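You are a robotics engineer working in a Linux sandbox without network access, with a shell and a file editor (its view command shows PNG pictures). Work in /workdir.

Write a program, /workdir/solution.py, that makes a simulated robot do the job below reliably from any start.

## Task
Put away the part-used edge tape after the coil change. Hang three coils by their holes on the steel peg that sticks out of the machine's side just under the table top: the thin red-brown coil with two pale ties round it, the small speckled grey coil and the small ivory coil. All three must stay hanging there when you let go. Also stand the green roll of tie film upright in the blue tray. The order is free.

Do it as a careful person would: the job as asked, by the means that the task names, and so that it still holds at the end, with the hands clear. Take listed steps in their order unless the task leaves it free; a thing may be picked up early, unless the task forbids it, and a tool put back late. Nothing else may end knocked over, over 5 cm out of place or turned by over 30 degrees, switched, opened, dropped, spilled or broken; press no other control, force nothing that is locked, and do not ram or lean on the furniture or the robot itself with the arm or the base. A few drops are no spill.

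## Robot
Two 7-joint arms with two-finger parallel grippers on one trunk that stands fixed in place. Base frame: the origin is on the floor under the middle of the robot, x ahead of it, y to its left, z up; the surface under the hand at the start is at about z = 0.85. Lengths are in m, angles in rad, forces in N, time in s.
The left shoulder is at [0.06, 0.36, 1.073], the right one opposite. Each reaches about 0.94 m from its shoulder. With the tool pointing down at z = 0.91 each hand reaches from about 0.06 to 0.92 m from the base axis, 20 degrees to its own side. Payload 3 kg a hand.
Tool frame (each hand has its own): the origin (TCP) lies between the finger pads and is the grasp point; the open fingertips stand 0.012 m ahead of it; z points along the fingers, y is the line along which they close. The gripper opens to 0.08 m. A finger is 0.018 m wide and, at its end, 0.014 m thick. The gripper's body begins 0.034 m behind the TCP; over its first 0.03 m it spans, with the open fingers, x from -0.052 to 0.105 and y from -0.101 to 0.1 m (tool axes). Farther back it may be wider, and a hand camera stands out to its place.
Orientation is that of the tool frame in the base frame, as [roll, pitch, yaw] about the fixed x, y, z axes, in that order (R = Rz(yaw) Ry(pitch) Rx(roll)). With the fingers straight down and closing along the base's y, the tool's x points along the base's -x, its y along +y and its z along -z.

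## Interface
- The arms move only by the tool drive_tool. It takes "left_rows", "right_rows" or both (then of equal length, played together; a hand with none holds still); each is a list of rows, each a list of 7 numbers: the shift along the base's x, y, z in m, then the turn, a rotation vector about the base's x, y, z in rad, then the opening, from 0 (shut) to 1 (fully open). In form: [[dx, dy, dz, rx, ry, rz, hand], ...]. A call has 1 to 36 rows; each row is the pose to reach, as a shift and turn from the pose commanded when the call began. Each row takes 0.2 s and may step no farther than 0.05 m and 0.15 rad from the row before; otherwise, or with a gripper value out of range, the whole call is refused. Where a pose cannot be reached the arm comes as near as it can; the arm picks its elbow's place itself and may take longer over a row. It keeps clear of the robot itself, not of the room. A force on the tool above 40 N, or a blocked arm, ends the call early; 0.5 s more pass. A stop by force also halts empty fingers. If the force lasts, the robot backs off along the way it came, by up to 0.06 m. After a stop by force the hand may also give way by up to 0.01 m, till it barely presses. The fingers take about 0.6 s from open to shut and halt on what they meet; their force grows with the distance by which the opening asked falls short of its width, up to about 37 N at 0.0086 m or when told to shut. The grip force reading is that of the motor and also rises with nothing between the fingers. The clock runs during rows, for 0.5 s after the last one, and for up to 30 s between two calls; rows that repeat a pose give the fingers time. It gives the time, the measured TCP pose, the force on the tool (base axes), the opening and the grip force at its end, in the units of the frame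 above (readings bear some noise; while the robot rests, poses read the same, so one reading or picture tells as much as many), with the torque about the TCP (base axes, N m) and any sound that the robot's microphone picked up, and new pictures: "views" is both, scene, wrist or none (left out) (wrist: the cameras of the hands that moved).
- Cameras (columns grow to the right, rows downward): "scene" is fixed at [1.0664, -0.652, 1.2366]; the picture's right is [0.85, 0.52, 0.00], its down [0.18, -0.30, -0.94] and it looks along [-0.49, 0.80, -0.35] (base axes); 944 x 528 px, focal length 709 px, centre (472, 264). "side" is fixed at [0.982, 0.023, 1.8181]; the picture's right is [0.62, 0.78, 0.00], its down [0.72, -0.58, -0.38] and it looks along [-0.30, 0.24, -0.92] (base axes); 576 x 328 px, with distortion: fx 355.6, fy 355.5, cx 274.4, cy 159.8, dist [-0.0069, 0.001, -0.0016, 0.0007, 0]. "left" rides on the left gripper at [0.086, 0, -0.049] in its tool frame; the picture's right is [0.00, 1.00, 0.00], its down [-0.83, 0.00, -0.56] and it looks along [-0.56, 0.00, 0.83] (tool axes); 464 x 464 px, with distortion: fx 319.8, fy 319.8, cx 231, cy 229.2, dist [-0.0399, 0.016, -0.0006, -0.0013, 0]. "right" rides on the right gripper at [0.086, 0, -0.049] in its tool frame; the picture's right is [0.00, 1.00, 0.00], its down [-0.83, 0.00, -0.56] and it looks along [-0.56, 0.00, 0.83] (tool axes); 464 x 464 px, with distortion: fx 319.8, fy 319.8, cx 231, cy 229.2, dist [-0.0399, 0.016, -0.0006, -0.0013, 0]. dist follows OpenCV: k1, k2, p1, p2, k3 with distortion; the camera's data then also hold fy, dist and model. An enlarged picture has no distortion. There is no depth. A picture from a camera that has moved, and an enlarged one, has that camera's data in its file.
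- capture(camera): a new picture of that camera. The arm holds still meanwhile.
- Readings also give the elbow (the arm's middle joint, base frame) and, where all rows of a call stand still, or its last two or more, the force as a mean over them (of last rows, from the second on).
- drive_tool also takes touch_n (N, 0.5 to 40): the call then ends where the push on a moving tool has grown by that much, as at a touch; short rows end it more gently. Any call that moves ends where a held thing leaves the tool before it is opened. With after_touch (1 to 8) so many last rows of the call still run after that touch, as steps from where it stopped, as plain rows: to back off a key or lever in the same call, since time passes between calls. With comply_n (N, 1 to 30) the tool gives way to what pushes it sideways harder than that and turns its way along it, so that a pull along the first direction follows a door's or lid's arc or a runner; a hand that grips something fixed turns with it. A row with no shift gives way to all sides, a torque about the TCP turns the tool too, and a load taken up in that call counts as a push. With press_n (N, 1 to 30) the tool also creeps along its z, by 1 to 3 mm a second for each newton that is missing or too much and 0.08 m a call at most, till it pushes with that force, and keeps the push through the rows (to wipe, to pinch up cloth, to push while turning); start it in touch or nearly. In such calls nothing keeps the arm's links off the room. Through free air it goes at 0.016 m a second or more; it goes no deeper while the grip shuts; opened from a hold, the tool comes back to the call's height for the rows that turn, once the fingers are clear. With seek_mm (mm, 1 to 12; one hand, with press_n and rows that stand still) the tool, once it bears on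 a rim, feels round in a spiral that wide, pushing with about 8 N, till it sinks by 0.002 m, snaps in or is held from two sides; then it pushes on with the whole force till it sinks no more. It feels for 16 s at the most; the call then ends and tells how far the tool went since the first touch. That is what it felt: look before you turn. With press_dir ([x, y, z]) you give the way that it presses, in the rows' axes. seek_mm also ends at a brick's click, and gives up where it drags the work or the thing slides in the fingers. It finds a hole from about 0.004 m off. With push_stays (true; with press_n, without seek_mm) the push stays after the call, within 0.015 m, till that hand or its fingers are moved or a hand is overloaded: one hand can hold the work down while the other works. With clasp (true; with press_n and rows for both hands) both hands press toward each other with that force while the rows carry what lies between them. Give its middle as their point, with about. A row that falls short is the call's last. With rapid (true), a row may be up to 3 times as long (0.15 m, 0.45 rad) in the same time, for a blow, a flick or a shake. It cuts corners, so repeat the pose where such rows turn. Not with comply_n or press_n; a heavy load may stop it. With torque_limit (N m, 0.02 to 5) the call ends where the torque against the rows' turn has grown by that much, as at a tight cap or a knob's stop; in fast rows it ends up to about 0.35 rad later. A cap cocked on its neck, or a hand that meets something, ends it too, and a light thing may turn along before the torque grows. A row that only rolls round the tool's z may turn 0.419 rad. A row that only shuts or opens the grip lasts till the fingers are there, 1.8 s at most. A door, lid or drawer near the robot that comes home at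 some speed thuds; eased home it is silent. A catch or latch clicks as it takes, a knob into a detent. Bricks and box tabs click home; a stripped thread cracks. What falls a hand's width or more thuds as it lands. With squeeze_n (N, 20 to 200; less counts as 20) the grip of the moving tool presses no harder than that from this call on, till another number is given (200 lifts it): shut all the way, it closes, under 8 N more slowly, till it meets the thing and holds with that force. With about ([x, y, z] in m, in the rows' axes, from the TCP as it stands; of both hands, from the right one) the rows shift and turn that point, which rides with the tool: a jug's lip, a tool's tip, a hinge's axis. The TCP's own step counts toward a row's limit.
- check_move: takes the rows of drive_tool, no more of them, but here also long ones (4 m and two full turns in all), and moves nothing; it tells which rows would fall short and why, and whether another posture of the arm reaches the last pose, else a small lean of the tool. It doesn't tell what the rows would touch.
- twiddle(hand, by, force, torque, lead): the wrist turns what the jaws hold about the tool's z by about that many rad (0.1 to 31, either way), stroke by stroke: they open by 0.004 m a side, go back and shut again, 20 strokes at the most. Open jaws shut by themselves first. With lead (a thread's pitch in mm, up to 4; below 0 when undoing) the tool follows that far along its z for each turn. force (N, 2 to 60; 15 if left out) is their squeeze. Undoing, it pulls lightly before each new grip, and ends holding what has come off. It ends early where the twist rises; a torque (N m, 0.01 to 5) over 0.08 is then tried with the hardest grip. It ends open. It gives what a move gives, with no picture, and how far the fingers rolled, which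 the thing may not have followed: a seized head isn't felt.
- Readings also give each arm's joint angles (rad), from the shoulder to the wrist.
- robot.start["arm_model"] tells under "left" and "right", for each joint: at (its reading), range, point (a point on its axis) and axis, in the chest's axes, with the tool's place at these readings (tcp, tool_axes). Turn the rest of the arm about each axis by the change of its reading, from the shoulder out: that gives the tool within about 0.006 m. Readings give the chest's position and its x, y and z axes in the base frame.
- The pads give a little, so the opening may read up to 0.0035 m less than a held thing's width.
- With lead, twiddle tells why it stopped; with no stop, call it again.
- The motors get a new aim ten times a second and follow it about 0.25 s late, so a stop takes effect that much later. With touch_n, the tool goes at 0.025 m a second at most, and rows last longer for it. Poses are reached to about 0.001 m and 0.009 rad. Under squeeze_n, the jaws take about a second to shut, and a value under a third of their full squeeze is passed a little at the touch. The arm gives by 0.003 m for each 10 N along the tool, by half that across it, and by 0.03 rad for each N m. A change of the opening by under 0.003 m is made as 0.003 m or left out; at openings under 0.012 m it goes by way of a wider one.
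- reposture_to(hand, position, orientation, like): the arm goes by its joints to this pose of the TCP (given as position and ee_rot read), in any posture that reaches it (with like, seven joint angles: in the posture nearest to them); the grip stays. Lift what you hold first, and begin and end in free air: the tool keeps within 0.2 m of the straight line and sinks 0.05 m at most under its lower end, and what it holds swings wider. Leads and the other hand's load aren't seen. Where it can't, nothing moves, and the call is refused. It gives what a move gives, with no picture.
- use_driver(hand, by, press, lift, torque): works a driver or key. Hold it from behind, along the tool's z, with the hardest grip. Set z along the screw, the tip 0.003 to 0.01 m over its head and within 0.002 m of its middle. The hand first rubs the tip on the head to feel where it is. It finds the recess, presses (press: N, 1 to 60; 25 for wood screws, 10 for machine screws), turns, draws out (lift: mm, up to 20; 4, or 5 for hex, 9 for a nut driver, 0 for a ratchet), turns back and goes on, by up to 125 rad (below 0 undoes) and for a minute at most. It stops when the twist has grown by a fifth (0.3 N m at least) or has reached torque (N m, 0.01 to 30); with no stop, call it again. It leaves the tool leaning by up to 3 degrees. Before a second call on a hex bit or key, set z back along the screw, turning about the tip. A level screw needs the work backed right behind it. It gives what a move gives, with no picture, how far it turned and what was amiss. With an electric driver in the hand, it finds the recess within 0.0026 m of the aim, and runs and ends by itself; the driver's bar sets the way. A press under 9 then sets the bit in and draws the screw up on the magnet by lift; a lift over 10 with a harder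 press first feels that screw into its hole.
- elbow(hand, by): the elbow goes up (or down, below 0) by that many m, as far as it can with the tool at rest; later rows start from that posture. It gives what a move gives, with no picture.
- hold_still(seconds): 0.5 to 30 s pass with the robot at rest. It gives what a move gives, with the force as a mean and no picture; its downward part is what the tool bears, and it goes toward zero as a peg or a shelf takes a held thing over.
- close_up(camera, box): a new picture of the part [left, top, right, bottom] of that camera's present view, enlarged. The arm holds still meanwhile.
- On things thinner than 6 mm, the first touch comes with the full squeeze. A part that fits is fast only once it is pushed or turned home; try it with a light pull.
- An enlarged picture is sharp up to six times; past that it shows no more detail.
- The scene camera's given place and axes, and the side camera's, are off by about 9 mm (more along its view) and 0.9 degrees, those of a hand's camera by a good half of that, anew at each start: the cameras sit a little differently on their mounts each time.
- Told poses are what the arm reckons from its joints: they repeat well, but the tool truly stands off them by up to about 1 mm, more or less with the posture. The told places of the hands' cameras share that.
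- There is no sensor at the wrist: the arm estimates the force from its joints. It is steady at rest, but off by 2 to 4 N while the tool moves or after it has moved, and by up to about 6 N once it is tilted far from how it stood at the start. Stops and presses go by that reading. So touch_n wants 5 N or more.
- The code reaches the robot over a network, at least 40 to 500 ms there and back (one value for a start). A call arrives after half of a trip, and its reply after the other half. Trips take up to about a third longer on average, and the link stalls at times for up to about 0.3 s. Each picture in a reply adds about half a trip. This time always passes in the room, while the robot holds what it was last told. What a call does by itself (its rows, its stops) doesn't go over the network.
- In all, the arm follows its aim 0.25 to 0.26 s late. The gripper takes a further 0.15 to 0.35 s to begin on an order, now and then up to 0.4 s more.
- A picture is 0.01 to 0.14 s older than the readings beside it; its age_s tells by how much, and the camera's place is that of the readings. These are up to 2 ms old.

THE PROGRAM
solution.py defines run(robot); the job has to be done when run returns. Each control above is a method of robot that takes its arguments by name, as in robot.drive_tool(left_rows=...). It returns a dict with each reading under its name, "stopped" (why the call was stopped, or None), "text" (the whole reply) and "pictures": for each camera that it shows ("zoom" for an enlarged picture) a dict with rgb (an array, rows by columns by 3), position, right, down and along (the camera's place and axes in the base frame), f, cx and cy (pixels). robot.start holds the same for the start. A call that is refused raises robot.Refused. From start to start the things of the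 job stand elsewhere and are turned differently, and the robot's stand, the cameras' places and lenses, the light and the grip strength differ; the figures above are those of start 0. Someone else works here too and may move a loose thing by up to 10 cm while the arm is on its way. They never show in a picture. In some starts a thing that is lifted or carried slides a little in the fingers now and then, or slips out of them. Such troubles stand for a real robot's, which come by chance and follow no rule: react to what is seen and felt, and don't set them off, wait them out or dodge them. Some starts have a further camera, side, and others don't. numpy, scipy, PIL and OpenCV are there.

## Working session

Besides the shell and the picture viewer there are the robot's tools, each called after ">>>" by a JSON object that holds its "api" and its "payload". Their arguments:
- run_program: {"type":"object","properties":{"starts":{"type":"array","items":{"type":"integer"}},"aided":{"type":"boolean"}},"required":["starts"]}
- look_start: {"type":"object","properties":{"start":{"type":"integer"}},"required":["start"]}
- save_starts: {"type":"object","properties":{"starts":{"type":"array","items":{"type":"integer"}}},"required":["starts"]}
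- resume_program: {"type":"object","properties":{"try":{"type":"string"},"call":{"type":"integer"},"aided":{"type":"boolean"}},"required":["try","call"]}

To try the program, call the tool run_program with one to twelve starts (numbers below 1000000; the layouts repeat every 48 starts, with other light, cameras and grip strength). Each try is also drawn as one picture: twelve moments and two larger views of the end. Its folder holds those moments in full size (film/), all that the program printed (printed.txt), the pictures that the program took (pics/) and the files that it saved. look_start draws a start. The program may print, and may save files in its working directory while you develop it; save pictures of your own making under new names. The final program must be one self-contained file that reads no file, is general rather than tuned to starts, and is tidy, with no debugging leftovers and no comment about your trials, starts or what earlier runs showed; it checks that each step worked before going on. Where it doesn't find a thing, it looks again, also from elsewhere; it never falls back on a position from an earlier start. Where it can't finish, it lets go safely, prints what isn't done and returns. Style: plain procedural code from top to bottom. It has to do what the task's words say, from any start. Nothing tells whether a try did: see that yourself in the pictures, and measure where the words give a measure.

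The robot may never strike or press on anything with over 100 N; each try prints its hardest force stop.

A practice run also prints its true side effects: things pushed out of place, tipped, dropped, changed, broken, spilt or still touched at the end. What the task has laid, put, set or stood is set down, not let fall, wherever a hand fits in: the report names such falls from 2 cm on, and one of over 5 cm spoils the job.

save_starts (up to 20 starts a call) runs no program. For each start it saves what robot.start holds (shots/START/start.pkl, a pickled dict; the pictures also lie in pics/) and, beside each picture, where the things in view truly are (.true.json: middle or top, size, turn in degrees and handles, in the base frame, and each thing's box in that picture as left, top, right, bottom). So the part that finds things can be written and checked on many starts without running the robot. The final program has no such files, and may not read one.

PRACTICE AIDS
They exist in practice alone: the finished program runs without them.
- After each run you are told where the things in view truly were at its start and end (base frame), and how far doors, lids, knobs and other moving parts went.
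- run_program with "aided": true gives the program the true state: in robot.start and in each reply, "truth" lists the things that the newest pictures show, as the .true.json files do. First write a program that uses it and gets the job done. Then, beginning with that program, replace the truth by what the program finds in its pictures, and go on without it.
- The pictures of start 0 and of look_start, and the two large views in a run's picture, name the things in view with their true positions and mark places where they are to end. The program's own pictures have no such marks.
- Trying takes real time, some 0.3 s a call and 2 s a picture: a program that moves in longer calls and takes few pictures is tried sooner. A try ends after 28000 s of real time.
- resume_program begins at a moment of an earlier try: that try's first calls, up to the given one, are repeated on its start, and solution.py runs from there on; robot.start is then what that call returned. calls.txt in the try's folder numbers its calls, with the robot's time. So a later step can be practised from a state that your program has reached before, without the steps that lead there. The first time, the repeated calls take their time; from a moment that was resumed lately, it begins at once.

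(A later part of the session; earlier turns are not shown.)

```bash
cd /workdir && cat dev/p_look.py dev/p_plan.py
```

```text
# ---------------------------------------------------------------- looking

def picture(robot, hand):
    pic = dict(robot.capture(camera=hand)["pictures"][hand])
    pic.update({key: np.array(pic[key], float) for key in ("position", "right", "down", "along")})
    pic["position"] += camera_axes(pic) @ arms[hand]["camera_shift"]
    pic["clear"] = clear_of_fingers(pic, *pose(hand), width(hand))
    keep(hand, pic)  #DEV
    return pic


def look(robot, hand, target, distance, heading=None, from_above=False):
    """A picture of a place: aslant, along the heading, or straight down; from nearer where the arm is too short."""
    make_way_for(robot, hand)
    arm, out = arms[hand], outward(hand, target)
    heading = out if heading is None else heading
    if from_above:
        axes = tool_axes(np.cross(heading, UP), -arm["view"][0] * heading - arm["view"][2] * UP)
    else:
        axes = tool_axes(np.cross(UP, heading), -UP)
    p = target - axes @ (arm["camera"] + distance * arm["view"])
    spots = (p - back * out for back in (0, 0.03, 0.06, -0.04, 0.1, -0.08, 0.15, 0.2, 0.3, 0.45, 0.6))
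    opening[hand] = 1.0
    travel(robot, hand, next((spot for spot in spots if posture(hand, spot, axes) is not None), p), axes)
    if width(hand) < 0.075:
        set_fingers(robot, hand, 0.08)
    return picture(robot, hand)


def loose_coils():
    return [name for name in COILS if name not in world["done"]]


def observe(pic, near=None, half=0.0):
    """Note where the picture shows the tray, the roll and, within `half` of `near`, the coils; name what it shows."""
    seen = {} if near is None else find_coils(pic, loose_coils(), near, half, 0.5)
    tray = find_tray(pic)
    if tray:
        seen["tray"], world["tray axes"] = tray
    places.update(seen)
    roll = find_roll(pic)
    if roll:
        seen["roll"], world["roll axis"] = roll
    places.update(seen)
    return set(seen)


def survey(robot, wanted):
    """Look over the table from one place after another till these things have been seen."""
    for name in wanted:
        places.pop(name, None)
    for hand, x, y in LOOKOUTS:
        pic = look(robot, hand, np.array([x, y, TABLE]), 0.6, np.array([1.0, 0, 0]))
        observe(pic, in_view(pic), 0.36)
        if all(name in places for name in wanted):
            return


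def calibrate(robot, hand):
    """Measure how far a hand's camera sits off its told place, by looking at one coil from two sides."""
    names = sorted((name for name in COILS if name in places), key=lambda n: np.linalg.norm(places[n] - shoulder(hand)))
    for name in names:
        rows, tops = [], []
        for swing in (-0.9, 0.9):
            pic = look(robot, hand, places[name], 0.33, turn(UP, swing) @ outward(hand, places[name]))
            if name in observe(pic, places[name], 0.12):
                rows.append(np.hstack([np.eye(3, 2), -camera_axes(pic)]))
                tops.append(apparent_top(pic, name, places[name]) - (TABLE + COILS[name]["height"]) * UP)
        if len(rows) == 2:
            shift = np.linalg.lstsq(np.vstack(rows), np.hstack(tops), rcond=None)[0][2:]
            report('shift', hand, shift, 0)  #DEV
            if np.linalg.norm(shift) < 0.025:
                arms[hand]["camera_shift"] += shift
                return


def locate_peg(robot):
    """Find the peg from afar, then measure its stud from close by."""
    for hand, x, y in LOOKOUTS + LOOKOUTS:
        if hand != "right":
            continue
        rise(robot, hand)
        pic = look(robot, hand, np.array([x, y, TABLE]), 0.6, np.array([1.0, 0, 0]))
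        rod = find_rod(pic)
        if rod is None:
            continue
        observe(pic, in_view(pic), 0.36)
        end, inward = rod
        near = end + STUD_HEIGHT * UP
        pics = [look(robot, hand, near + 0.02 * inward, 0.22, turn(UP, swing) @ inward) for swing in (-0.8, 0, 0.8)]
        stud = find_stud(pics, near)
        if stud is not None:
            places["stud"], world["inward"], world["clutter"] = stud, inward, find_clutter(pic)
            return rise(robot, hand)
    raise Setback("the peg wasn't found")


def locate_coil(robot, hand, name):
    """Look where the coil was last seen, then round there, then everywhere; True if it lies on the table."""
    if name in places:
        last = places[name]
        for distance, swing in ((0.33, 0), (0.48, 0.6), (0.48, -0.6)):
            pic = look(robot, hand, last, distance, turn(UP, swing) @ outward(hand, last))
            if name in observe(pic, last, distance / 2):
                return True
    survey(robot, [name])
    return name in places


def locate_roll(robot):
    """Find roll and tray from above, and what stands round them."""
    for swing in (0, 0.5, -0.5, 0):
        if swing == 0 and not {"roll", "tray"} <= set(places):
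            survey(robot, ["roll", "tray"])
        known = [places[name] for name in ("roll", "tray") if name in places]
        if not known:
            break
        middle = at_height(np.mean(known, 0), TABLE)
        pic = look(robot, "left", middle, 0.48, turn(UP, swing) @ outward("left", middle), from_above=True)
        if {"roll", "tray"} <= observe(pic):
            world["clutter"], jar = find_clutter(pic), find_jar(pic)
            if jar is not None:
                places["jar"], cup = jar, find_cup(pic, jar)
                places.update({} if cup is None else {"cup": cup})
            return
        if swing < 0:
            places.pop("roll", None)
    raise Setback("the roll or the tray wasn't found")


# ---------------------------------------------------------------- choosing grips and ways

def hand_points(gap):
    """Points on the hand's outline, in the tool frame; the first eight are the fingertips."""
    fingers = [(x, side * (gap / 2 + y), z) for y, z in ((0, 0.012), (0.014, 0.012), (0.02, -0.012), (0.026, -0.034))
               for x in (-0.009, 0.009) for side in (-1, 1)]
    body = [(side * x, y, z) for x, z in ((0.018, -0.034), (0.029, -0.04), (0.03, -0.07), (0.03, -0.1))
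            for y in np.linspace(-0.101, 0.101, 11) for side in (-1, 1)]
    camera = list(product((-0.052, 0.065, 0.105), (-0.022, 0.022), (-0.036, -0.08)))
    wrist = [way + z * UP for way in 0.055 * circle(8) for z in (-0.12, -0.165, -0.21)]
    return np.array(fingers + body + camera + wrist)


def room(points, apart_from):
    """How far points are from the nearest thing on the table, one thing left out."""
    height = points[..., 2] - TABLE
    gaps = np.full(height.shape, 1.0)
    for name, shape in OBSTACLES:
        if name in places and name != apart_from:
            out = np.linalg.norm(points[..., :2] - places[name][:2], axis=-1)
            beside = np.maximum(out - shape["outer"], shape.get("inner", -1) - out)
            gaps = np.minimum(gaps, np.maximum(beside, height - shape["height"]))
    if "tray" in places:
        local = (points - places["tray"]) @ world["tray axes"]
        beside = np.abs(np.max(np.abs(local[..., :2]) - TRAY_HALF + 0.002, axis=-1)) - 0.002
        gaps = np.minimum(gaps, np.maximum(beside, height - TRAY_RIM))
    low = height < CLUTTER_HEIGHT + 0.02
    if "clutter" in world and low.any():
        beside = world["clutter"].query(points[low][:, :2], distance_upper_bound=0.03)[0]
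        gaps[low] = np.minimum(gaps[low], np.maximum(beside, height[low] - CLUTTER_HEIGHT))
    return gaps


def stand_off(p, axes):
    """Where the hand waits before it goes in to a grip, and where it goes after letting go."""
    return p - 0.05 * axes[..., 2] + 0.02 * UP


def spare_reach(hand, p, axes):
    """How much farther the arm could stretch at these poses."""
    to_wrist = p - 0.2104 * axes[:, :, 2] - shoulder(hand)
    along = np.sum(to_wrist * axes[:, :, 2], 1)
    return 0.7187 - np.hypot(along, np.sqrt(np.sum(to_wrist ** 2, 1) - along ** 2) - 0.088)


def grip_costs(hand, name, p, axes, gap):
    """0 for grips with room round the hand, more for tight ones, infinite for those that can't be had or
    that would take in a second thing."""
    costs = np.full(len(p), np.inf)
    points = p[:, None] + np.einsum("nij,kj->nki", axes, hand_points(gap))
    able = (points[:, :8, 2].min(1) > TABLE + 0.0015) & (points[:, 8:, 2].min(1) > TABLE + 0.008)
    able &= np.minimum(spare_reach(hand, p, axes), spare_reach(hand, stand_off(p, axes), axes)) > 0.002
    if able.any():
        way_in = (stand_off(p, axes) - p)[able, None]
        gaps = np.min([room(points[able] + s * way_in, name).min(1) for s in (0, 0.33, 0.66, 1)], 0)
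        across = np.linspace(points[able][:, [4, 6]], points[able][:, [5, 7]], 30)
        gaps[room(across, name).min((0, 2)) < 0.0005] = -1
        costs[able] = np.interp(gaps, (-0.01, 0.006, 0.02), (0.06, 0.014, 0), left=np.inf)
    for failed_p, failed_axes in world["failed grips"]:
        alike = (np.linalg.norm(p - failed_p, axis=1) < 0.03) & (np.einsum("nij,ij->n", axes, failed_axes) > 2.9)
        costs += 0.01 * alike
    return costs


def arm_is_clear(hand, q, name):
    """Whether forearm and wrist keep off everything; the forearm bulges to one side at the wrist."""
    _, _, points, axes = forward(hand, q)
    spine = np.vstack([np.linspace(points[3], points[5], 12), np.linspace(points[5], points[6], 3)])
    rim = points[5] + (0.04 * circle(12) + 0.125 * UP) @ tool_axes(axes[4], -axes[5]).T
    bulge = np.linspace(rim, rim + 0.06 * axes[5] + 0.5 * (points[3] - points[5]), 5).reshape(-1, 3)
    return all(min(room(part, name).min(), part[:, 2].min() - TABLE) > needed
               for part, needed in ((spine, 0.067), (bulge, 0.012)))


def reaches(hand, q, path, name):
    """Whether the arm can go from this posture along a path."""
    for p, axes in path:
        q = inverse(hand, p, axes, q)
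        if q is None or not arm_is_clear(hand, q, name):
            return False
    return True


def raised(grip, lift):
    return grip[0] + lift * UP, grip[1]


def lowest_way(hand, name, body, grip, goal, lifts):
    """The corners of a way from a grip to over a goal for a thing, given by points on it: at the first of
    these heights as far as there is room, then at the next that will do. None if there is no such way."""
    p, axes = grip
    q = posture(hand, overhead(hand, stand_off(p, axes)), axes)
    if q is None or not reaches(hand, q, [(stand_off(p, axes), axes), grip], name):
        return None
    points = np.vstack([(body - p) @ axes, hand_points(0.06)])
    needed = np.clip(room(p + points @ axes.T, name).min() - 0.001, 0.004, 0.011)
    across = [grip] + line(grip, goal, 0.015)
    way, step = [raised(grip, lifts[0])], 0
    for lift in lifts:
        swept = np.array([at + lift * UP + points @ turned.T for at, turned in across])
        tight = (room(swept, name).min(1) < needed) | (swept[..., 2].min(1) < TABLE + 0.008)
        if not tight[step:].any():
            way += [raised(across[step], lift)] * (lift > lifts[0]) + [raised(goal, lift)]
            path = [at for leg in zip([grip] + way, way + [goal]) for at in line(*leg, 0.05)]
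            return way if reaches(hand, q, path, name) else None
        if lift == lifts[0] and np.argmax(tight) > 4:
            step = np.argmax(tight) - 1
            way.append(raised(across[step], lift))
    return None


def coil_gap(name):
    return COILS[name]["wall"] + 0.034


def coil_grip(hand, name, centre, out, lean=0.0):
    """The pose for a grip on a lying coil's wall, with the coil's centre in the direction `out`."""
    height = max(COILS[name]["grasp"], 0.014 + (coil_gap(name) / 2 + 0.014) * np.sin(lean))
    return (at_height(centre - mid_radius(name) * out, TABLE + height),
            tool_axes(out if hand == "left" else -out, np.sin(lean) * out - np.cos(lean) * UP))


def plan_coil(hand, name, centre, out, leans):
    """A grip on the coil from which it can be carried to `centre`: grip, way and goal; else None."""
    ring, start = COILS[name], places[name]
    choices = list(product(np.arange(-8, 9) * 0.2, leans))
    grips = [coil_grip(hand, name, start, turn(UP, angle) @ outward(hand, start), lean) for angle, lean in choices]
    p, axes = map(np.array, zip(*grips))
    costs = grip_costs(hand, name, p, axes, coil_gap(name)) + np.abs(choices) @ (0.003, 0.04)
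    costs[p[:, 2] > TABLE + ring["height"] + 0.005] = np.inf
    for i in np.argsort(costs)[:np.isfinite(costs).sum()]:
        goal = coil_grip(hand, name, centre, out, choices[i][1])
        way = lowest_way(hand, name, start + ring["outer"] * circle(32), grips[i], goal, (0.045, 0.06, 0.1, 0.15))
        if way:
            return grips[i], way, goal
    return None


def free_spot(name, radius, wish):
    """The free place on the table behind the peg at which `wish` is least."""
    inward, side = world["inward"], np.cross(UP, world["inward"])
    spots = [at_height(on_peg(PEG_LENGTH), TABLE) + (radius + 0.015 + u) * inward + v * side
             for u in np.arange(0, 0.26, 0.02) for v in np.arange(-0.1, 0.19, 0.02)]
    disc = np.vstack([share * radius * circle(24) for share in (0.3, 0.65, 1)])
    return min(spots, key=lambda spot: wish(spot) - 20 * min(room(spot + disc, name).min(), 0.02))


def roll_holds(closed):
    """Ways to hold the standing roll, as poses about its centre before any turn round its axis, and their costs.
    The hand tilts back to reach far. It may lean aside to get past something tall, but the roll then comes to
    sit square in the closed fingers. The last holds are by the ends."""
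    holds, tilts = [], np.radians([-40, -30, 0, 15, 25, 30, 35, 45, 55, 65, 75, 90])
    shorts = (0, 0.005, 0.01, 0.015) if world["roll axis"][2] else (0, 0.005, 0.01)
    for tilt, lean, short, up in product(tilts, (0, 0.35), shorts, (0, 0.014, 0.021, 0.027)):
        p, axes = np.array([-short, 0, up]), turn((0, 1, 0), -tilt) @ np.diag([1.0, -1, -1])
        cost = 0.004 * abs(tilt) + 0.06 * lean + 0.6 * short + 0.3 * abs(up - 0.021)
        leaning = (p - (0, 0.012 * lean, 0), turn((1, 0, 0), lean) @ axes)
        if np.min((roll_points() - leaning[0]) @ leaning[1][:, 2]) > -0.031 and (lean == 0 or 0 <= tilt < 0.8):
            holds.append((p, axes, cost) if closed else (*leaning, cost))
    by_ends = tool_axes(UP, np.array([1.0, 0, 0]))
    return holds + [(np.array([-short, 0, 0]), by_ends, 0.01 + 0.1 * short) for short in (0.005, 0.027)]


def frame_along(axis):
    return tool_axes(np.array([0.0, 1, 0]) if axis[2] else UP, axis)


def roll_grips(centre, axis, closed):
    """Poses and costs for each hold from either end (rows) at each turn round the roll's axis (columns)."""
    rows = []
    for end, (p, axes, cost) in product((1, -1), roll_holds(closed)):
        spins = frame_along(end * axis) @ Rotation.from_rotvec(np.outer(np.arange(48) * np.pi / 24, UP)).as_matrix()
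        rows.append((centre + spins @ p, spins @ axes, [cost / 2]))
    p, axes, costs = map(np.array, zip(*rows))
    costs = costs + grip_costs("left", "roll", p.reshape(-1, 3), axes.reshape(-1, 3, 3), 0.08).reshape(p.shape[:2])
    askew = np.abs(axes[..., 1] @ outward("left", centre)) + np.abs(axes[..., 2, 1])
    return p, axes, costs + 0.002 * askew


def step_down_at_rim(way, grip, goal):
    """Let a way into the tray come down once the roll's edge is over the rim, so that it is never high over the
    tray's floor. None if there is no room for that."""
    offset, low = (places["roll"] - grip[0]) @ grip[1], TRAY_RIM - TRAY_FLOOR + OVER_RIM
    if way[-1][0][2] - goal[0][2] < low:
        return way
    p, axes = next(at for at in line(*way[-2:], 0.003) if in_tray(at[0] + at[1] @ offset, 0.012))
    entry = (at_height(p, goal[0][2]), axes)
    body = entry[0] + (places["roll"] + roll_points() @ frame_along(world["roll axis"]).T - grip[0]) @ grip[1] @ axes.T
    rest = lowest_way("left", "roll", body, entry, goal, [low])
    return rest and way[:-1] + [(p, axes)] + rest


def plan_roll_to(place, place_axis, most, lifts):
    """The best grip, way and goal that bring the roll to this place at a cost of `most` or less; else None."""
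    centre, axis = places["roll"], world["roll axis"]
    body = centre + roll_points() @ frame_along(axis).T
    p, axes, costs = roll_grips(centre, axis, closed=False)
    goal_p, goal_axes, goal_costs = roll_grips(place, place_axis, closed=True)
    swing = np.arccos(np.clip((np.einsum("hsij,htij->hst", axes, goal_axes) - 1) / 2, -1, 1))
    totals = costs[:, :, None] + goal_costs[:, None] + 0.002 * swing
    for _ in range(400):
        h, s, t = np.unravel_index(np.argmin(totals), totals.shape)
        if totals[h, s, t] > most:
            break
        grip, goal = (p[h, s], axes[h, s]), (goal_p[h, t], goal_axes[h, t])
        way = lowest_way("left", "roll", body, grip, goal, lifts)
        if way and in_tray(place):
            way = step_down_at_rim(way, grip, goal) or (way if most > 0.05 else None)
        if way:
            H = (2 * roll_holds(False))[h]  #DEV
            report('plan', 'roll', np.r_[H[0], np.degrees(np.arccos(-H[1][2, 2])), way[-1][0][2] - goal[0][2], len(way), costs[h, s], goal_costs[h, t], _, in_tray(place), place_axis[2]], totals[h, s, t])  #DEV
            return grip, way, goal
        totals[h, s] += 0.001
        totals[h, s, t] = np.inf
    return None


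def plan_roll():
    """The roll's next move: best into the tray, else upright onto a free spot, else to lie there so that it
    can be stood up. Gives grip, way and goal, and the roll's centre and axis after it; else None."""
    spot = free_spot("roll", 0.11, lambda c: np.linalg.norm(c - places["tray"])
                     + 3 * abs(np.linalg.norm(level(c - shoulder("left"))) - 0.62))
    into_tray = (places["tray"] + (TRAY_FLOOR + ROLL_HEIGHT / 2) * UP, UP)
    upright = (spot + ROLL_HEIGHT / 2 * UP, UP)
    lying = [(spot + ROLL_RADIUS * UP, turn(UP, angle) @ -outward("left", spot))
             for angle in (0, 1.5, -1.5) if world["roll axis"][2] <= 0]
    moves = [(into_tray, 0.02)] + [(end, 0.035) for end in [upright, *lying]]
    for (place, axis), most in moves + [(end, 0.08) for end in [upright, into_tray, *lying]]:
        there = np.linalg.norm(place - places["roll"]) < 0.04 and axis @ world["roll axis"] > 0.9
        lifts = (0.015, 0.065) + (0.1, 0.15) * (most > 0.02)
        plan = None if there else plan_roll_to(place, axis, most, lifts)
        if plan:
            return plan, place, axis
    return None
```

```bash
cd /workdir && cat dev/p_job.py; cat dev/p_trace.py; cat dev/ed.py
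```

```text
# ---------------------------------------------------------------- taking, carrying and setting down

def approach(robot, hand, grip, gap):
    """Bring the open hand to wait before a grip, and take a picture there."""
    p, axes = grip
    make_way_for(robot, hand)
    travel(robot, hand, overhead(hand, stand_off(p, axes)), axes)
    opening[hand] = gap / 0.08
    if not move(robot, hand, stand_off(p, axes)):
        world["failed grips"].append(grip)
        raise Setback("the hand didn't get down to it")
    return picture(robot, hand)


def take(robot, hand, p, widths, squeeze):
    """Go in by feel and shut the fingers; the opening must come to lie between the two widths."""
    waiting, gap = aim[hand], 0.08 * opening[hand]
    axes = waiting[1]
    if feel(robot, hand, p, axes) or np.linalg.norm(pose(hand)[0] - p) < 0.005:
        set_fingers(robot, hand, 0, squeeze_n=squeeze)
        if widths[0] < width(hand) < widths[1]:
            return held.update(hand=hand, width=width(hand), gap=gap, trail=[aim[hand]])
    world["failed grips"].append((p, axes))
    set_fingers(robot, hand, gap)
    move(robot, hand, *waiting, step=0.02)
    raise Setback("the grip failed")


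def holding():
    return bool(held) and width(held["hand"]) > held["width"] - 0.007


def carry(robot, path, **options):
    """Follow a path with a thing in the hand; True if nothing hindered it."""
    hand = held["hand"]
    free = follow(robot, hand, path, **options)
    reached = len(path) if free else np.argmin([np.linalg.norm(p - aim[hand][0]) for p, _ in path])
    held["trail"] += line(held["trail"][-1], path[0], 0.02) + path[1:reached]
    if not holding():
        raise Setback("it slipped out of the fingers")
    return free


def carry_to(robot, goal, step):
    if not carry(robot, line(aim[held["hand"]], goal, step)):
        raise Setback("the way was blocked")


def carry_by_feel(robot, goal, force):
    return carry(robot, line(aim[held["hand"]], goal, 0.007), touch_n=force)


def carry_across(robot, way):
    """Lift the held thing and take it by the corners of a way. Steps down are taken by feel; a touch there
    means that the thing has slid in the fingers, and the rest of the way is made that much higher."""
    hand, slid = held["hand"], 0.0
    carry_to(robot, (at_height(aim[hand][0], way[0][0][2]), aim[hand][1]), 0.02)
    for before, corner in zip(way, way[1:]):
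        if np.allclose(level(corner[0] - before[0]), 0) and corner[0][2] < before[0][2]:
            if not carry_by_feel(robot, raised(corner, -0.002), 6):
                slid = pose(hand)[0][2] - corner[0][2] + OVER_RIM
        carry_to(robot, raised(corner, slid), 0.03)


def let_go(robot):
    hand = held["hand"]
    set_fingers(robot, hand, held["gap"])
    held.clear()
    move(robot, hand, stand_off(*aim[hand]), step=0.02)
    rise(robot, hand)


def set_down(robot, goal, slide):
    """Lower the held thing till it bears, and let go if that is at the height where it should, given that
    it may have slid so far in the fingers."""
    for force, slack in ((6, 0.004), (10, slide)):
        carry_by_feel(robot, raised(goal, -0.006), force)
        if pose(held["hand"])[0][2] < goal[0][2] + slack:
            return let_go(robot)
    raise Setback("something lies where it was to be set down")


def recover(robot):
    """After a setback: take what is still held back to where it was picked up, and get the hands clear."""
    if held:
        hand, start, way_back = held["hand"], held["trail"][0], held["trail"][::-1]
        loaded = holding()
        if loaded:
            way_back = list(takewhile(lambda at: np.linalg.norm(at[0] - start[0]) > 0.014, way_back))
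        else:
            set_fingers(robot, hand, held["gap"])
            way_back = list(takewhile(lambda at: at[0][2] < TABLE or inside_edge(at[0]) < -0.15, way_back))
        if way_back:
            follow(robot, hand, line(aim[hand], way_back[0], 0.02) + way_back[1:])
        if loaded:
            feel(robot, hand, *raised(start, -0.004))
            let_go(robot)
        held.clear()
    for hand in PARK:
        rise(robot, hand)


# ---------------------------------------------------------------- the coils

def take_coil(robot, hand, name, grip):
    """Take a coil by its wall, if a last close look shows it where it was."""
    ring, expected = COILS[name], places[name]
    seen = find_coils(approach(robot, hand, grip, coil_gap(name)), [name], expected, 0.03, 0)
    if name not in seen or np.linalg.norm(seen[name] - expected) > 0.012:
        raise Setback("it is no longer where it was")
    take(robot, hand, grip[0] + seen[name] - expected, (ring["wall"] - 0.005, ring["wall"] + 0.006), 200)
    overhang = 0.05 - inside_edge(seen[name])
    if overhang > 0:
        carry(robot, line(aim[hand], (aim[hand][0] + overhang * world["inward"] + 0.002 * UP, grip[1]), 0.015))


def bring_nearer(robot, name):
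    """With the left hand, lay a coil where the right hand reaches it."""
    spot = free_spot(name, COILS[name]["outer"], lambda c: max(np.linalg.norm(c - shoulder(hand)) for hand in PARK))
    plan = locate_coil(robot, "left", name) and plan_coil("left", name, spot, outward("left", spot), (0, 0.14, 0.28))
    if not plan:
        return False
    grip, way, goal = plan
    take_coil(robot, "left", name, grip)
    carry_across(robot, way)
    set_down(robot, goal, 0.016)
    places[name] = spot
    return True


def before_peg():
    """The right hand's pose over the floor before the peg, from which it swings down to it."""
    return at_height(on_peg(-0.11, right=0.05), TABLE + 0.15), tool_axes(-world["inward"], -UP)


def swing_path(goal, like=None):
    """The right hand's way between pointing down before the peg and pointing along it."""
    q = posture("right", *goal) if like is None else inverse("right", *goal, like)
    if q is None:
        raise Setback("the peg is out of reach")
    path = joint_line("right", joints("right"), q)
    return line(aim["right"], path[0], 0.03) + path[1:-1] + [goal]


def free_length():
    """How much of the peg, counted from the stud, the next coil may use."""
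    return PEG_LENGTH - 0.006 - sum(COILS[name]["height"] + 0.007 for name in COILS if name in world["done"])


def thread(robot, name, grasp):
    """Pass the held coil over the stud, lower it onto the rod, slide it to its place and let go."""
    ring = COILS[name]

    def at(depth, above):
        return on_peg(depth - grasp, above - ring["inner"], mid_radius(name)), peg_axes()

    def lower(depth):
        """The height at which the coil comes to bear on the peg; else None."""
        touched = not carry_by_feel(robot, at(depth, -0.022), 6)
        return (pose("right")[0] - at(depth, 0)[0]) @ peg_axes()[:, 0] if touched else None

    def push(depth, above):
        """How deep the coil gets at this height."""
        carry_by_feel(robot, at(depth, above), 7)
        return (pose("right")[0] - at(0, above)[0]) @ peg_axes()[:, 2]

    over_stud, past_stud = max(0.034, ring["inner"] - 0.05), ring["height"] + 0.018
    if not carry(robot, swing_path(at(-0.06, over_stud), HANGING_POSTURE)):
        raise Setback("the way to the peg was blocked")
    carry_to(robot, at(-0.015, over_stud), 0.02)
    depth = push(past_stud, over_stud)
    if depth < past_stud - 0.012:
        raise Setback("it caught on the peg")
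    above = lower(depth)
    if above is None:
        carry_to(robot, at(depth, 0.028), 0.015)
        depth = push(depth + 0.02, 0.028)
        above = lower(depth)
    for _ in range(3):
        if above is None:
            raise Setback("it didn't come to bear on the peg")
        carry_to(robot, at(depth, above + 0.006), 0.01)
        depth, before = push(max(depth, free_length()), above + 0.006), above
        above = lower(depth)
        report('thread', name, np.array([depth, free_length(), before, -1 if above is None else above]), 0)  #DEV
        if above is not None and above > before - 0.007:
            break
    else:
        raise Setback("it didn't settle on the peg")
    set_fingers(robot, "right", held["gap"])
    held.clear()
    move(robot, "right", *at(-0.06, above), step=0.02)
    return depth - ring["height"]


def hangs(robot, name, depth):
    """Look at the peg from the front: does the coil hang there? Then swing the hand up again."""
    opening["right"] = 1.0
    follow(robot, "right", swing_path((on_peg(-0.14, 0.012, 0.04), peg_axes()), HANGING_POSTURE))
    hanging = shows_hanging(picture(robot, "right"), name, depth)
    follow(robot, "right", swing_path(before_peg()))
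    rise(robot, "right")
    return hanging


def hang_coil(robot, name):
    """One try at a coil; True once it hangs."""
    if "stud" not in places:
        locate_peg(robot)
    edge = at_height(on_peg(PEG_LENGTH, right=0.05), TABLE) + 0.09 * world["inward"]

    def plan(leans):
        return plan_coil("right", name, edge, world["inward"], leans)
    if name in places and not plan((0,)) and name not in world["brought"] and bring_nearer(robot, name):
        world["brought"].add(name)
    if not locate_coil(robot, "right", name):
        make_way_for(robot, "right")
        travel(robot, "right", *before_peg())
        return hangs(robot, name, free_length() - COILS[name]["height"])
    chosen = plan((0,)) or plan((0.14, 0.28))
    if not chosen:
        world["brought"].discard(name)
        raise Setback("the right hand can't take it where it lies")
    grip, way, _ = chosen
    take_coil(robot, "right", name, grip)
    carry_across(robot, way)
    carry_to(robot, before_peg(), 0.04)
    if not hangs(robot, name, thread(robot, name, grip[0][2] - TABLE)):
        raise Setback("it isn't seen hanging")
    return True


# ---------------------------------------------------------------- the roll

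def stand_roll(robot, name):
    """One move with the roll; True once it is seen to stand in the tray."""
    locate_roll(robot)
    expected, axis = places[name], world["roll axis"]
    if axis[2] > 0 and in_tray(expected):
        return True
    plan = plan_roll()
    if plan is None:
        raise Setback("there is no way to take it where it is")
    (grip, way, goal), place, place_axis = plan
    seen = find_roll(approach(robot, "left", grip, 0.08))
    if seen is not None:
        places[name], world["roll axis"] = seen
    if seen is None or np.linalg.norm(seen[0] - expected) > 0.012 or seen[1] @ axis < 0.97:
        raise Setback("it isn't where and as it was thought to be")
    take(robot, "left", grip[0] + seen[0] - expected, (2 * ROLL_RADIUS - 0.008, ROLL_HEIGHT + 0.003), 25)
    carry_across(robot, way)
    set_down(robot, goal, 0.03)
    places[name], world["roll axis"] = place, place_axis
    return False


# ---------------------------------------------------------------- the job

def attempt(robot, step, *details):
    """Run a step; after a setback make things safe and give False."""
    try:
        return step(robot, *details)
    except (Setback, robot.Refused) as why:
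        world["setbacks"].append("%s: %s" % (" ".join([step.__name__, *details]), why))
        print("setback in", world["setbacks"][-1])
        recover(robot)
        return False


def get_bearings(robot):
    survey(robot, [*COILS, "roll", "tray"])
    for hand in PARK:
        calibrate(robot, hand)
    return True


def put_away(robot, step, name):
    """Try a thing till it is done, can't be found, or the same setback keeps coming."""
    world["setbacks"] = []
    for tries in range(12):
        if attempt(robot, step, name):
            world["done"].append(name)
            return places.pop(name, None)
        if tries > 0 and name not in places or any(world["setbacks"].count(why) > 4 for why in world["setbacks"]):
            return


def run(robot):
    note(robot.start)
    held.clear()
    places.clear()
    world.clear()
    world.update({"done": [], "brought": set(), "failed grips": [], "setbacks": [], "roll axis": UP})
    for hand in PARK:
        arms[hand], aim[hand], opening[hand] = read_arm(robot.start, hand), pose(hand), 1.0
    begin(robot)  #DEV

    any(attempt(robot, get_bearings) for _ in range(3))
    attempt(robot, locate_peg)
    peg = places.get("stud", shoulder("right"))
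    for name in sorted(COILS, key=lambda name: np.linalg.norm(places.get(name, 9 * UP) - peg)):
        put_away(robot, hang_coil, name)
    put_away(robot, stand_roll, "roll")
    for hand in PARK:
        attempt(robot, park, hand)

    for name in COILS:
        if name not in world["done"]:
            print("not done: the %s coil doesn't hang on the peg" % name)
    if "roll" not in world["done"]:
        print("not done: the green roll doesn't stand in the tray")
    finish(robot)  #DEV


import pickle as _pickle, traceback as _tb
_log = open('trace.txt', 'w')
_print = print
_LOG = []
_TR = {}
_NAMES = {'red': 'red-brown tape coil', 'grey': 'small grey tape coil', 'ivory': 'small ivory tape coil', 'roll': 'green tie film roll', 'tray': 'offcut tray', 'peg': 'coil peg'}
def print(*a, **k):
    _print(*a, file=_log, flush=True)
    _print(*a)
def _f(a, n=3): return ' '.join('%.*f' % (n, x) for x in a)
def trace(hand, goal, reply):
    p, R = pose(hand)
    who = [f.name for f in _tb.extract_stack()[:-1] if f.name not in ('follow', 'move', 'carry', 'run', 'attempt', '<genexpr>')][-2:]
    _print('  %s t%.0f %s p %s e %.1f/%.3f q %s F %s w %.4f g%.0f %s' % (hand[0], readings['t'], '>'.join(who), _f(p), 1000 * np.linalg.norm(p - goal[0]),
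          np.linalg.norm(rotvec(R @ goal[1].T)), _f(joints(hand), 2), _f(readings[hand + '_wrist_force'], 0), width(hand), readings[hand + '_grip_force'],
          (reply['stopped'] or '')[:110]), [l[:110] for l in reply['text'].split('\n') if 'sound' in l or 'reach' in l or 'heard' in l] or '', file=_log, flush=True)
def keep(hand, pic):
    who = [f.name for f in _tb.extract_stack()[:-2] if f.name not in ('look', '<listcomp>')][-1]
    _LOG.append(dict(tag=who, hand=hand, pic={k: v for k, v in pic.items() if k != 'clear'}, pose=pose(hand), width=width(hand), known=dict(_TR), shift=arms[hand]['camera_shift'].copy()))
    _print('PIC', len(_LOG) - 1, who, hand, file=_log, flush=True)
def report(kind, name, value, fit):
    t = _TR.get(_NAMES.get(name))
    err = ''
    if t is not None and kind not in ('plan', 'thread'):
        d = value - np.array(t.get('centre', t.get('top')))
        if name == 'peg': d = np.array([[.7071, .7071, 0], [-.7071, .7071, 0], [0, 0, 1]]) @ d
        err = 'err ' + _f(1000 * d, 0)
    _print('SEE', kind, name, _f(value), '%.2f' % fit, err, file=_log, flush=True)
def begin(robot):
    capture = robot.capture
    def wrapped(camera):
        r = capture(camera=camera)
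        for t in r.get('truth') or []: _TR[t['name']] = t
        return r
    robot.capture = wrapped
    for t in robot.start.get('truth') or []: _TR[t['name']] = t
def finish(robot):
    _pickle.dump((_LOG, dict(places), {k: v for k, v in world.items()}), open('log2.pkl', 'wb'))
    _print('t %.0f, %d pictures' % (readings['t'], len(_LOG)))
def sub(f,old,new):
    f='/workdir/dev/p_%s.py'%f; s=open(f).read(); assert s.count(old)==1,(f,old,s.count(old)); open(f,'w').write(s.replace(old,new))
def cut(f,a,b,new):
    f='/workdir/dev/p_%s.py'%f; s=open(f).read(); i=s.index(a); j=s.index(b,i) if b else len(s); open(f,'w').write(s[:i]+new+s[j:])
```

```bash
cd /workdir && ls runs | tail -20; for s in 53 59 76; do echo == $s; grep -E '^(SEE|PIC|setback|not done|t )' runs/022_start$s/trace.txt | cut -c1-140 | head -90; done
```

```text
021_start72
021_start73
021_start75
021_start76
021_start77
021_start78
021_start79
021_start81
022_start48
022_start49
022_start53
022_start59
022_start61
022_start62
022_start67
022_start69
022_start73
022_start76
022_start82
022_start83
== 53
PIC 0 survey right
SEE coil grey 0.715 0.109 0.850 0.40 err 10 -1 -9
PIC 1 survey left
SEE coil red 0.548 0.314 0.850 0.43 err -3 3 -11
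SEE coil ivory 0.862 0.402 0.850 0.37 err -2 -1 -16
SEE coil grey 0.699 0.115 0.850 0.35 err -6 5 -9
SEE tray tray 0.686 0.566 0.850 0.30 err 7 4 -4
SEE roll roll 0.803 0.624 0.886 0.16 err 4 3 0
PIC 2 calibrate left
SEE coil red 0.551 0.316 0.850 0.32 err 0 5 -11
PIC 3 calibrate left
SEE coil red 0.547 0.311 0.850 0.31 err -4 -0 -11
SEE tray tray 0.681 0.566 0.850 0.33 err 2 4 -4
SEE roll roll 0.832 0.653 0.886 0.39 err 33 32 0
SEE shift left -0.002 0.004 -0.002 0.00 
PIC 4 calibrate right
SEE coil ivory 0.696 0.106 0.850 0.26 err -168 -297 -16
PIC 5 calibrate right
SEE coil grey 0.710 0.122 0.850 0.30 err 5 12 -9
SEE tray tray 0.685 0.605 0.850 0.15 err 6 43 -4
SEE lying roll 0.835 0.640 0.880 0.60 err 36 19 -6
PIC 6 calibrate right
SEE coil red 0.572 0.305 0.850 0.19 err 21 -6 -11
PIC 7 calibrate right
SEE tray tray 0.685 0.604 0.850 0.27 err 6 42 -4
PIC 8 calibrate right
SEE coil grey 0.709 0.107 0.850 0.30 err 4 -3 -9
PIC 9 calibrate right
SEE coil grey 0.711 0.123 0.850 0.30 err 6 13 -9
SEE tray tray 0.685 0.607 0.850 0.15 err 6 45 -4
SEE lying roll 0.837 0.640 0.880 0.62 err 38 19 -6
PIC 10 locate_peg right
SEE rod peg 0.539 -0.041 0.757 0.98 err -65 -10 0
SEE coil grey 0.715 0.109 0.850 0.40 err 10 -1 -9
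PIC 11 locate_peg right
PIC 12 locate_peg right
PIC 13 locate_peg right
SEE stud peg 0.537 -0.033 0.786 0.38 err -61 -3 29
PIC 14 locate_coil left
SEE coil grey 0.706 0.110 0.850 0.44 err 1 -0 -9
PIC 15 locate_coil left
SEE coil red 0.555 0.314 0.850 0.48 err 4 3 -11
SEE coil grey 0.707 0.109 0.850 0.39 err 2 -1 -9
PIC 16 locate_coil left
SEE coil red 0.555 0.314 0.850 0.44 err 4 3 -11
SEE coil grey 0.707 0.109 0.850 0.41 err 2 -1 -9
PIC 17 survey right
SEE coil grey 0.716 0.109 0.850 0.41 err 11 -1 -9
PIC 18 survey left
SEE coil red 0.553 0.312 0.850 0.50 err 2 1 -11
SEE coil ivory 0.868 0.401 0.850 0.36 err 4 -2 -16
SEE coil grey 0.705 0.110 0.850 0.36 err -0 -0 -9
SEE tray tray 0.690 0.565 0.850 0.24 err 11 3 -4
SEE roll roll 0.809 0.624 0.886 0.30 err 10 3 0
PIC 19 approach left
SEE coil ivory 0.866 0.404 0.850 0.33 err 2 1 -16
PIC 20 locate_coil right
SEE coil grey 0.711 0.111 0.850 0.29 err 6 1 -9
SEE coil ivory 0.813 0.298 0.850 0.21 err 12 9 -16
setback in hang_coil ivory: the right hand can't take it where it lies
PIC 21 locate_coil left
SEE coil ivory 0.700 0.124 0.850 0.31 err -101 -165 -16
PIC 22 locate_coil right
SEE coil grey 0.720 0.113 0.850 0.29 err 15 3 -9
SEE coil ivory 0.815 0.299 0.850 0.23 err 14 10 -16
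setback in hang_coil ivory: the right hand can't take it where it lies
PIC 23 locate_coil left
SEE coil ivory 0.699 0.124 0.850 0.30 err -102 -165 -16
PIC 24 locate_coil right
SEE coil grey 0.720 0.113 0.850 0.29 err 15 3 -9
SEE coil ivory 0.814 0.299 0.850 0.22 err 13 10 -16
setback in hang_coil ivory: the right hand can't take it where it lies
PIC 25 locate_coil left
SEE coil ivory 0.801 0.290 0.850 0.29 err -0 1 -16
PIC 26 approach left
SEE coil ivory 0.802 0.289 0.850 0.31 err 1 0 -16
PIC 27 locate_coil right
SEE coil ivory 0.801 0.310 0.850 0.22 err 13 6 -16
SEE roll roll 0.817 0.647 0.886 inf err 18 26 0
setback in hang_coil ivory: the right hand can't take it where it lies
PIC 28 locate_coil left
SEE coil ivory 0.787 0.304 0.850 0.31 err -1 0 -16
PIC 29 approach left
SEE coil ivory 0.789 0.304 0.850 0.32 err 1 -0 -16
setback in hang_coil ivory: the grip failed
PIC 30 locate_coil left
SEE coil ivory 0.871 0.324 0.850 0.31 err 1 0 -16
PIC 31 approach left
SEE coil ivory 0.872 0.326 0.850 0.32 err 2 2 -16
setback in hang_coil ivory: it slipped out of the fingers
== 59
PIC 0 survey right
SEE coil red 0.488 0.118 0.850 0.45 err 0 -2 -11
SEE coil grey 0.759 -0.129 0.850 0.36 err 3 2 -9
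SEE coil ivory 0.855 0.188 0.850 0.34 err -1 0 -16
SEE tray tray 0.657 0.309 0.850 0.32 err 0 4 -4
SEE roll roll 0.914 0.420 0.886 inf err -4 -1 0
PIC 1 survey left
SEE coil red 0.496 0.107 0.850 0.27 err 8 -13 -11
SEE coil ivory 0.872 0.173 0.850 0.26 err 16 -15 -16
SEE tray tray 0.671 0.296 0.850 0.13 err 14 -9 -4
SEE roll roll 0.943 0.416 0.886 0.09 err 25 -5 0
PIC 2 calibrate left
SEE coil red 0.491 0.102 0.850 0.19 err 3 -18 -11
PIC 3 calibrate left
SEE coil red 0.510 0.127 0.850 0.18 err 22 7 -11
SEE tray tray 0.692 0.317 0.850 0.31 err 35 12 -4
SEE lying roll 0.961 0.434 0.880 0.20 err 43 13 -6
SEE shift left -0.000 -0.012 0.005 0.00 
PIC 4 calibrate right
SEE coil red 0.491 0.119 0.850 0.36 err 3 -1 -11
SEE tray tray 0.662 0.309 0.850 0.22 err 5 4 -4
PIC 5 calibrate right
SEE coil red 0.488 0.122 0.850 0.34 err -0 2 -11
SEE shift right 0.000 -0.002 -0.004 0.00 
PIC 6 locate_peg right
SEE rod peg 0.543 -0.237 0.757 0.98 err -50 -1 0
SEE coil red 0.486 0.119 0.850 0.50 err -2 -1 -11
SEE coil grey 0.757 -0.129 0.850 0.36 err 1 2 -9
SEE coil ivory 0.853 0.189 0.850 0.35 err -3 1 -16
SEE tray tray 0.656 0.311 0.850 0.33 err -1 6 -4
SEE roll roll 0.913 0.422 0.886 inf err -5 1 0
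PIC 7 locate_peg right
PIC 8 locate_peg right
PIC 9 locate_peg right
SEE stud peg 0.536 -0.243 0.774 0.47 err -61 -1 17
PIC 10 locate_coil right
SEE coil grey 0.755 -0.131 0.850 0.45 err -1 -0 -9
PIC 11 approach right
SEE coil grey 0.756 -0.131 0.850 0.49 err 0 -0 -9
setback in hang_coil grey: the grip failed
PIC 12 locate_coil right
SEE coil grey 0.829 -0.125 0.850 0.43 err 0 -0 -9
PIC 13 approach right
SEE coil grey 0.829 -0.126 0.850 0.47 err -0 -1 -9
SEE thread grey 0.112 0.112 -0.001 -0.001 0.00 
PIC 14 hangs right
SEE hanging grey 0.596 -0.183 0.678 0.38 err -5 -7 -1
PIC 15 locate_coil right
SEE coil red 0.488 0.119 0.850 0.37 err 0 -1 -11
SEE tray tray 0.662 0.313 0.850 0.22 err 5 8 -4
SEE roll roll 0.924 0.427 0.886 0.18 err 6 6 0
PIC 16 approach right
SEE coil red 0.489 0.121 0.850 0.31 err 1 1 -11
SEE thread red 0.087 0.087 -0.006 -0.007 0.00 
PIC 17 hangs right
SEE hanging red 0.574 -0.205 0.656 0.37 err -9 -10 -2
PIC 18 locate_coil left
SEE coil ivory 0.850 0.185 0.850 0.27 err -6 -3 -16
SEE roll roll 0.918 0.422 0.886 0.32 err -0 1 0
PIC 19 approach left
SEE coil ivory 0.852 0.189 0.850 0.27 err -4 1 -16
PIC 20 locate_coil right
SEE coil ivory 0.557 0.034 0.850 0.32 err -2 -1 -16
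SEE roll roll 0.919 0.426 0.886 0.18 err 1 5 0
PIC 21 approach right
SEE coil ivory 0.560 0.033 0.850 0.34 err 1 -2 -16
SEE thread ivory 0.057 0.058 -0.001 -0.000 0.00 
PIC 22 hangs right
SEE hanging ivory 0.548 -0.231 0.691 0.27 err -12 -13 -2
PIC 23 locate_roll left
SEE tray tray 0.656 0.311 0.850 0.10 err -1 6 -4
SEE roll roll 0.926 0.428 0.886 0.07 err 8 7 0
SEE core core 11.016 0.00 
SEE jar jar 0.853 0.520 0.850 0.07 
SEE cup cup 0.948 0.556 0.850 0.62 
SEE plan roll -0.015 0.000 0.021 45.000 0.046 6.000 0.008 0.011 0.000 1.000 1.000 0.02 
PIC 24 approach left
SEE roll roll 0.914 0.422 0.886 0.20 err -4 1 0
SEE core core 11.682 0.00 
setback in stand_roll roll: it isn't where and as it was thought to be
PIC 25 locate_roll left
SEE tray tray 0.656 0.311 0.850 0.09 err -1 6 -4
SEE roll roll 0.926 0.429 0.886 0.07 err 8 8 0
SEE core core 11.180 0.00 
SEE jar jar 0.854 0.520 0.850 0.07 
SEE cup cup 0.949 0.557 0.850 0.61 
SEE plan roll -0.015 0.000 0.021 45.000 0.046 6.000 0.008 0.011 0.000 1.000 1.000 0.02 
PIC 26 approach left
SEE roll roll 0.914 0.422 0.886 0.21 err -4 1 0
SEE core core 11.650 0.00 
== 76
PIC 0 survey right
SEE coil grey 0.634 0.028 0.850 0.38 err 6 -0 -9
PIC 1 survey left
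SEE coil red 0.431 0.300 0.850 0.48 err 9 1 -11
SEE coil grey 0.639 0.028 0.850 0.37 err 11 -0 -9
SEE coil ivory 0.727 0.362 0.850 0.28 err 13 1 -16
SEE tray tray 0.569 0.593 0.850 0.20 err 14 5 -4
SEE roll roll 0.764 0.627 0.886 0.10 err 19 8 0
PIC 2 calibrate left
SEE coil red 0.425 0.293 0.850 0.32 err 3 -6 -11
PIC 3 calibrate left
SEE coil red 0.425 0.304 0.850 0.34 err 3 5 -11
SEE roll roll 0.769 0.645 0.886 0.16 err 24 26 0
SEE shift left -0.001 -0.006 -0.001 0.00 
PIC 4 calibrate right
SEE coil grey 0.631 0.025 0.850 0.43 err 3 -3 -9
PIC 5 calibrate right
SEE coil grey 0.631 0.031 0.850 0.37 err 3 3 -9
SEE shift right 0.003 -0.002 -0.004 0.00 
PIC 6 locate_peg right
SEE rod peg 0.393 -0.032 0.757 0.99 err -61 -1 0
SEE coil grey 0.631 0.030 0.850 0.38 err 3 2 -9
PIC 7 locate_peg right
PIC 8 locate_peg right
PIC 9 locate_peg right
SEE stud peg 0.393 -0.031 0.775 0.50 err -61 -0 18
PIC 10 locate_coil right
SEE coil grey 0.628 0.028 0.850 0.43 err -0 -0 -9
PIC 11 approach right
SEE coil grey 0.629 0.028 0.850 0.42 err 1 -0 -9
SEE thread grey 0.112 0.112 -0.005 -0.004 0.00 
PIC 12 hangs right
SEE hanging grey 0.455 0.029 0.679 0.30 err -8 -8 0
PIC 13 locate_coil right
SEE coil red 0.422 0.300 0.850 0.39 err -0 1 -11
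SEE roll roll 0.751 0.620 0.886 0.09 err 6 1 0
PIC 14 approach right
SEE coil red 0.422 0.301 0.850 0.29 err -0 2 -11
SEE thread red 0.088 0.087 0.033 0.020 0.00 
SEE thread red 0.088 0.087 0.020 0.016 0.00 
PIC 15 hangs right
SEE hanging red 0.434 0.008 0.658 0.17 err 8 6 -2
setback in hang_coil red: it isn't seen hanging
PIC 16 locate_coil right
SEE roll roll 0.752 0.620 0.886 0.12 err 7 1 0
PIC 17 locate_coil right
SEE tray tray 0.564 0.593 0.850 0.32 err 9 5 -4
PIC 18 locate_coil right
SEE tray tray 0.566 0.599 0.850 0.35 err 11 11 -4
SEE roll roll 0.755 0.620 0.886 0.35 err 10 1 0
PIC 19 survey right
PIC 20 survey left
SEE coil ivory 0.719 0.360 0.850 0.30 err 5 -1 -16
SEE tray tray 0.562 0.592 0.850 0.28 err 7 4 -4
SEE roll roll 0.755 0.625 0.886 0.10 err 10 6 0
PIC 21 survey right
PIC 22 survey left
SEE coil ivory 0.716 0.362 0.850 0.29 err 2 1 -16
SEE lying roll 0.738 0.632 0.880 0.37 err -7 13 -6
PIC 23 survey right
SEE coil ivory 0.719 0.363 0.850 0.26 err 5 2 -16
PIC 24 survey left
SEE coil ivory 0.717 0.360 0.850 0.30 err 3 -1 -16
SEE tray tray 0.559 0.587 0.850 0.18 err 4 -1 -4
SEE roll roll 0.750 0.621 0.886 0.07 err 5 2 0
PIC 25 hangs right
SEE hanging red 0.433 0.007 0.658 0.11 err 7 6 -2
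PIC 26 locate_coil left
SEE coil ivory 0.711 0.360 0.850 0.32 err -3 -1 -16
SEE lying roll 0.732 0.628 0.880 0.36 err -13 9 -6
PIC 27 approach left
SEE coil ivory 0.713 0.365 0.850 0.31 err -1 4 -16
PIC 28 locate_coil right
SEE coil ivory 0.548 0.119 0.850 0.33 err -1 -1 -16
SEE roll roll 0.753 0.629 0.886 inf err 8 10 0
PIC 29 approach right
SEE coil ivory 0.552 0.119 0.850 0.34 err 3 -1 -16
SEE thread ivory 0.085 0.087 -0.000 0.002 0.00 
PIC 30 hangs right
SEE hanging ivory 0.426 0.001 0.690 0.21 err -8 -11 -0
PIC 31 locate_roll left
SEE tray tray 0.552 0.585 0.850 0.07 err -3 -3 -4
SEE roll roll 0.744 0.617 0.886 0.09 err -1 -2 0
SEE core core 10.787 0.00 
SEE jar jar 0.707 0.719 0.850 0.09 
SEE cup cup 0.795 0.753 0.850 0.41 
SEE plan roll 0.000 0.000 0.021 30.000 0.046 6.000 0.003 0.002 0.000 1.000 1.000 0.01 
PIC 32 approach left
SEE roll roll 0.746 0.623 0.886 0.02 err 1 4 0
SEE core core 11.044 0.00 
```

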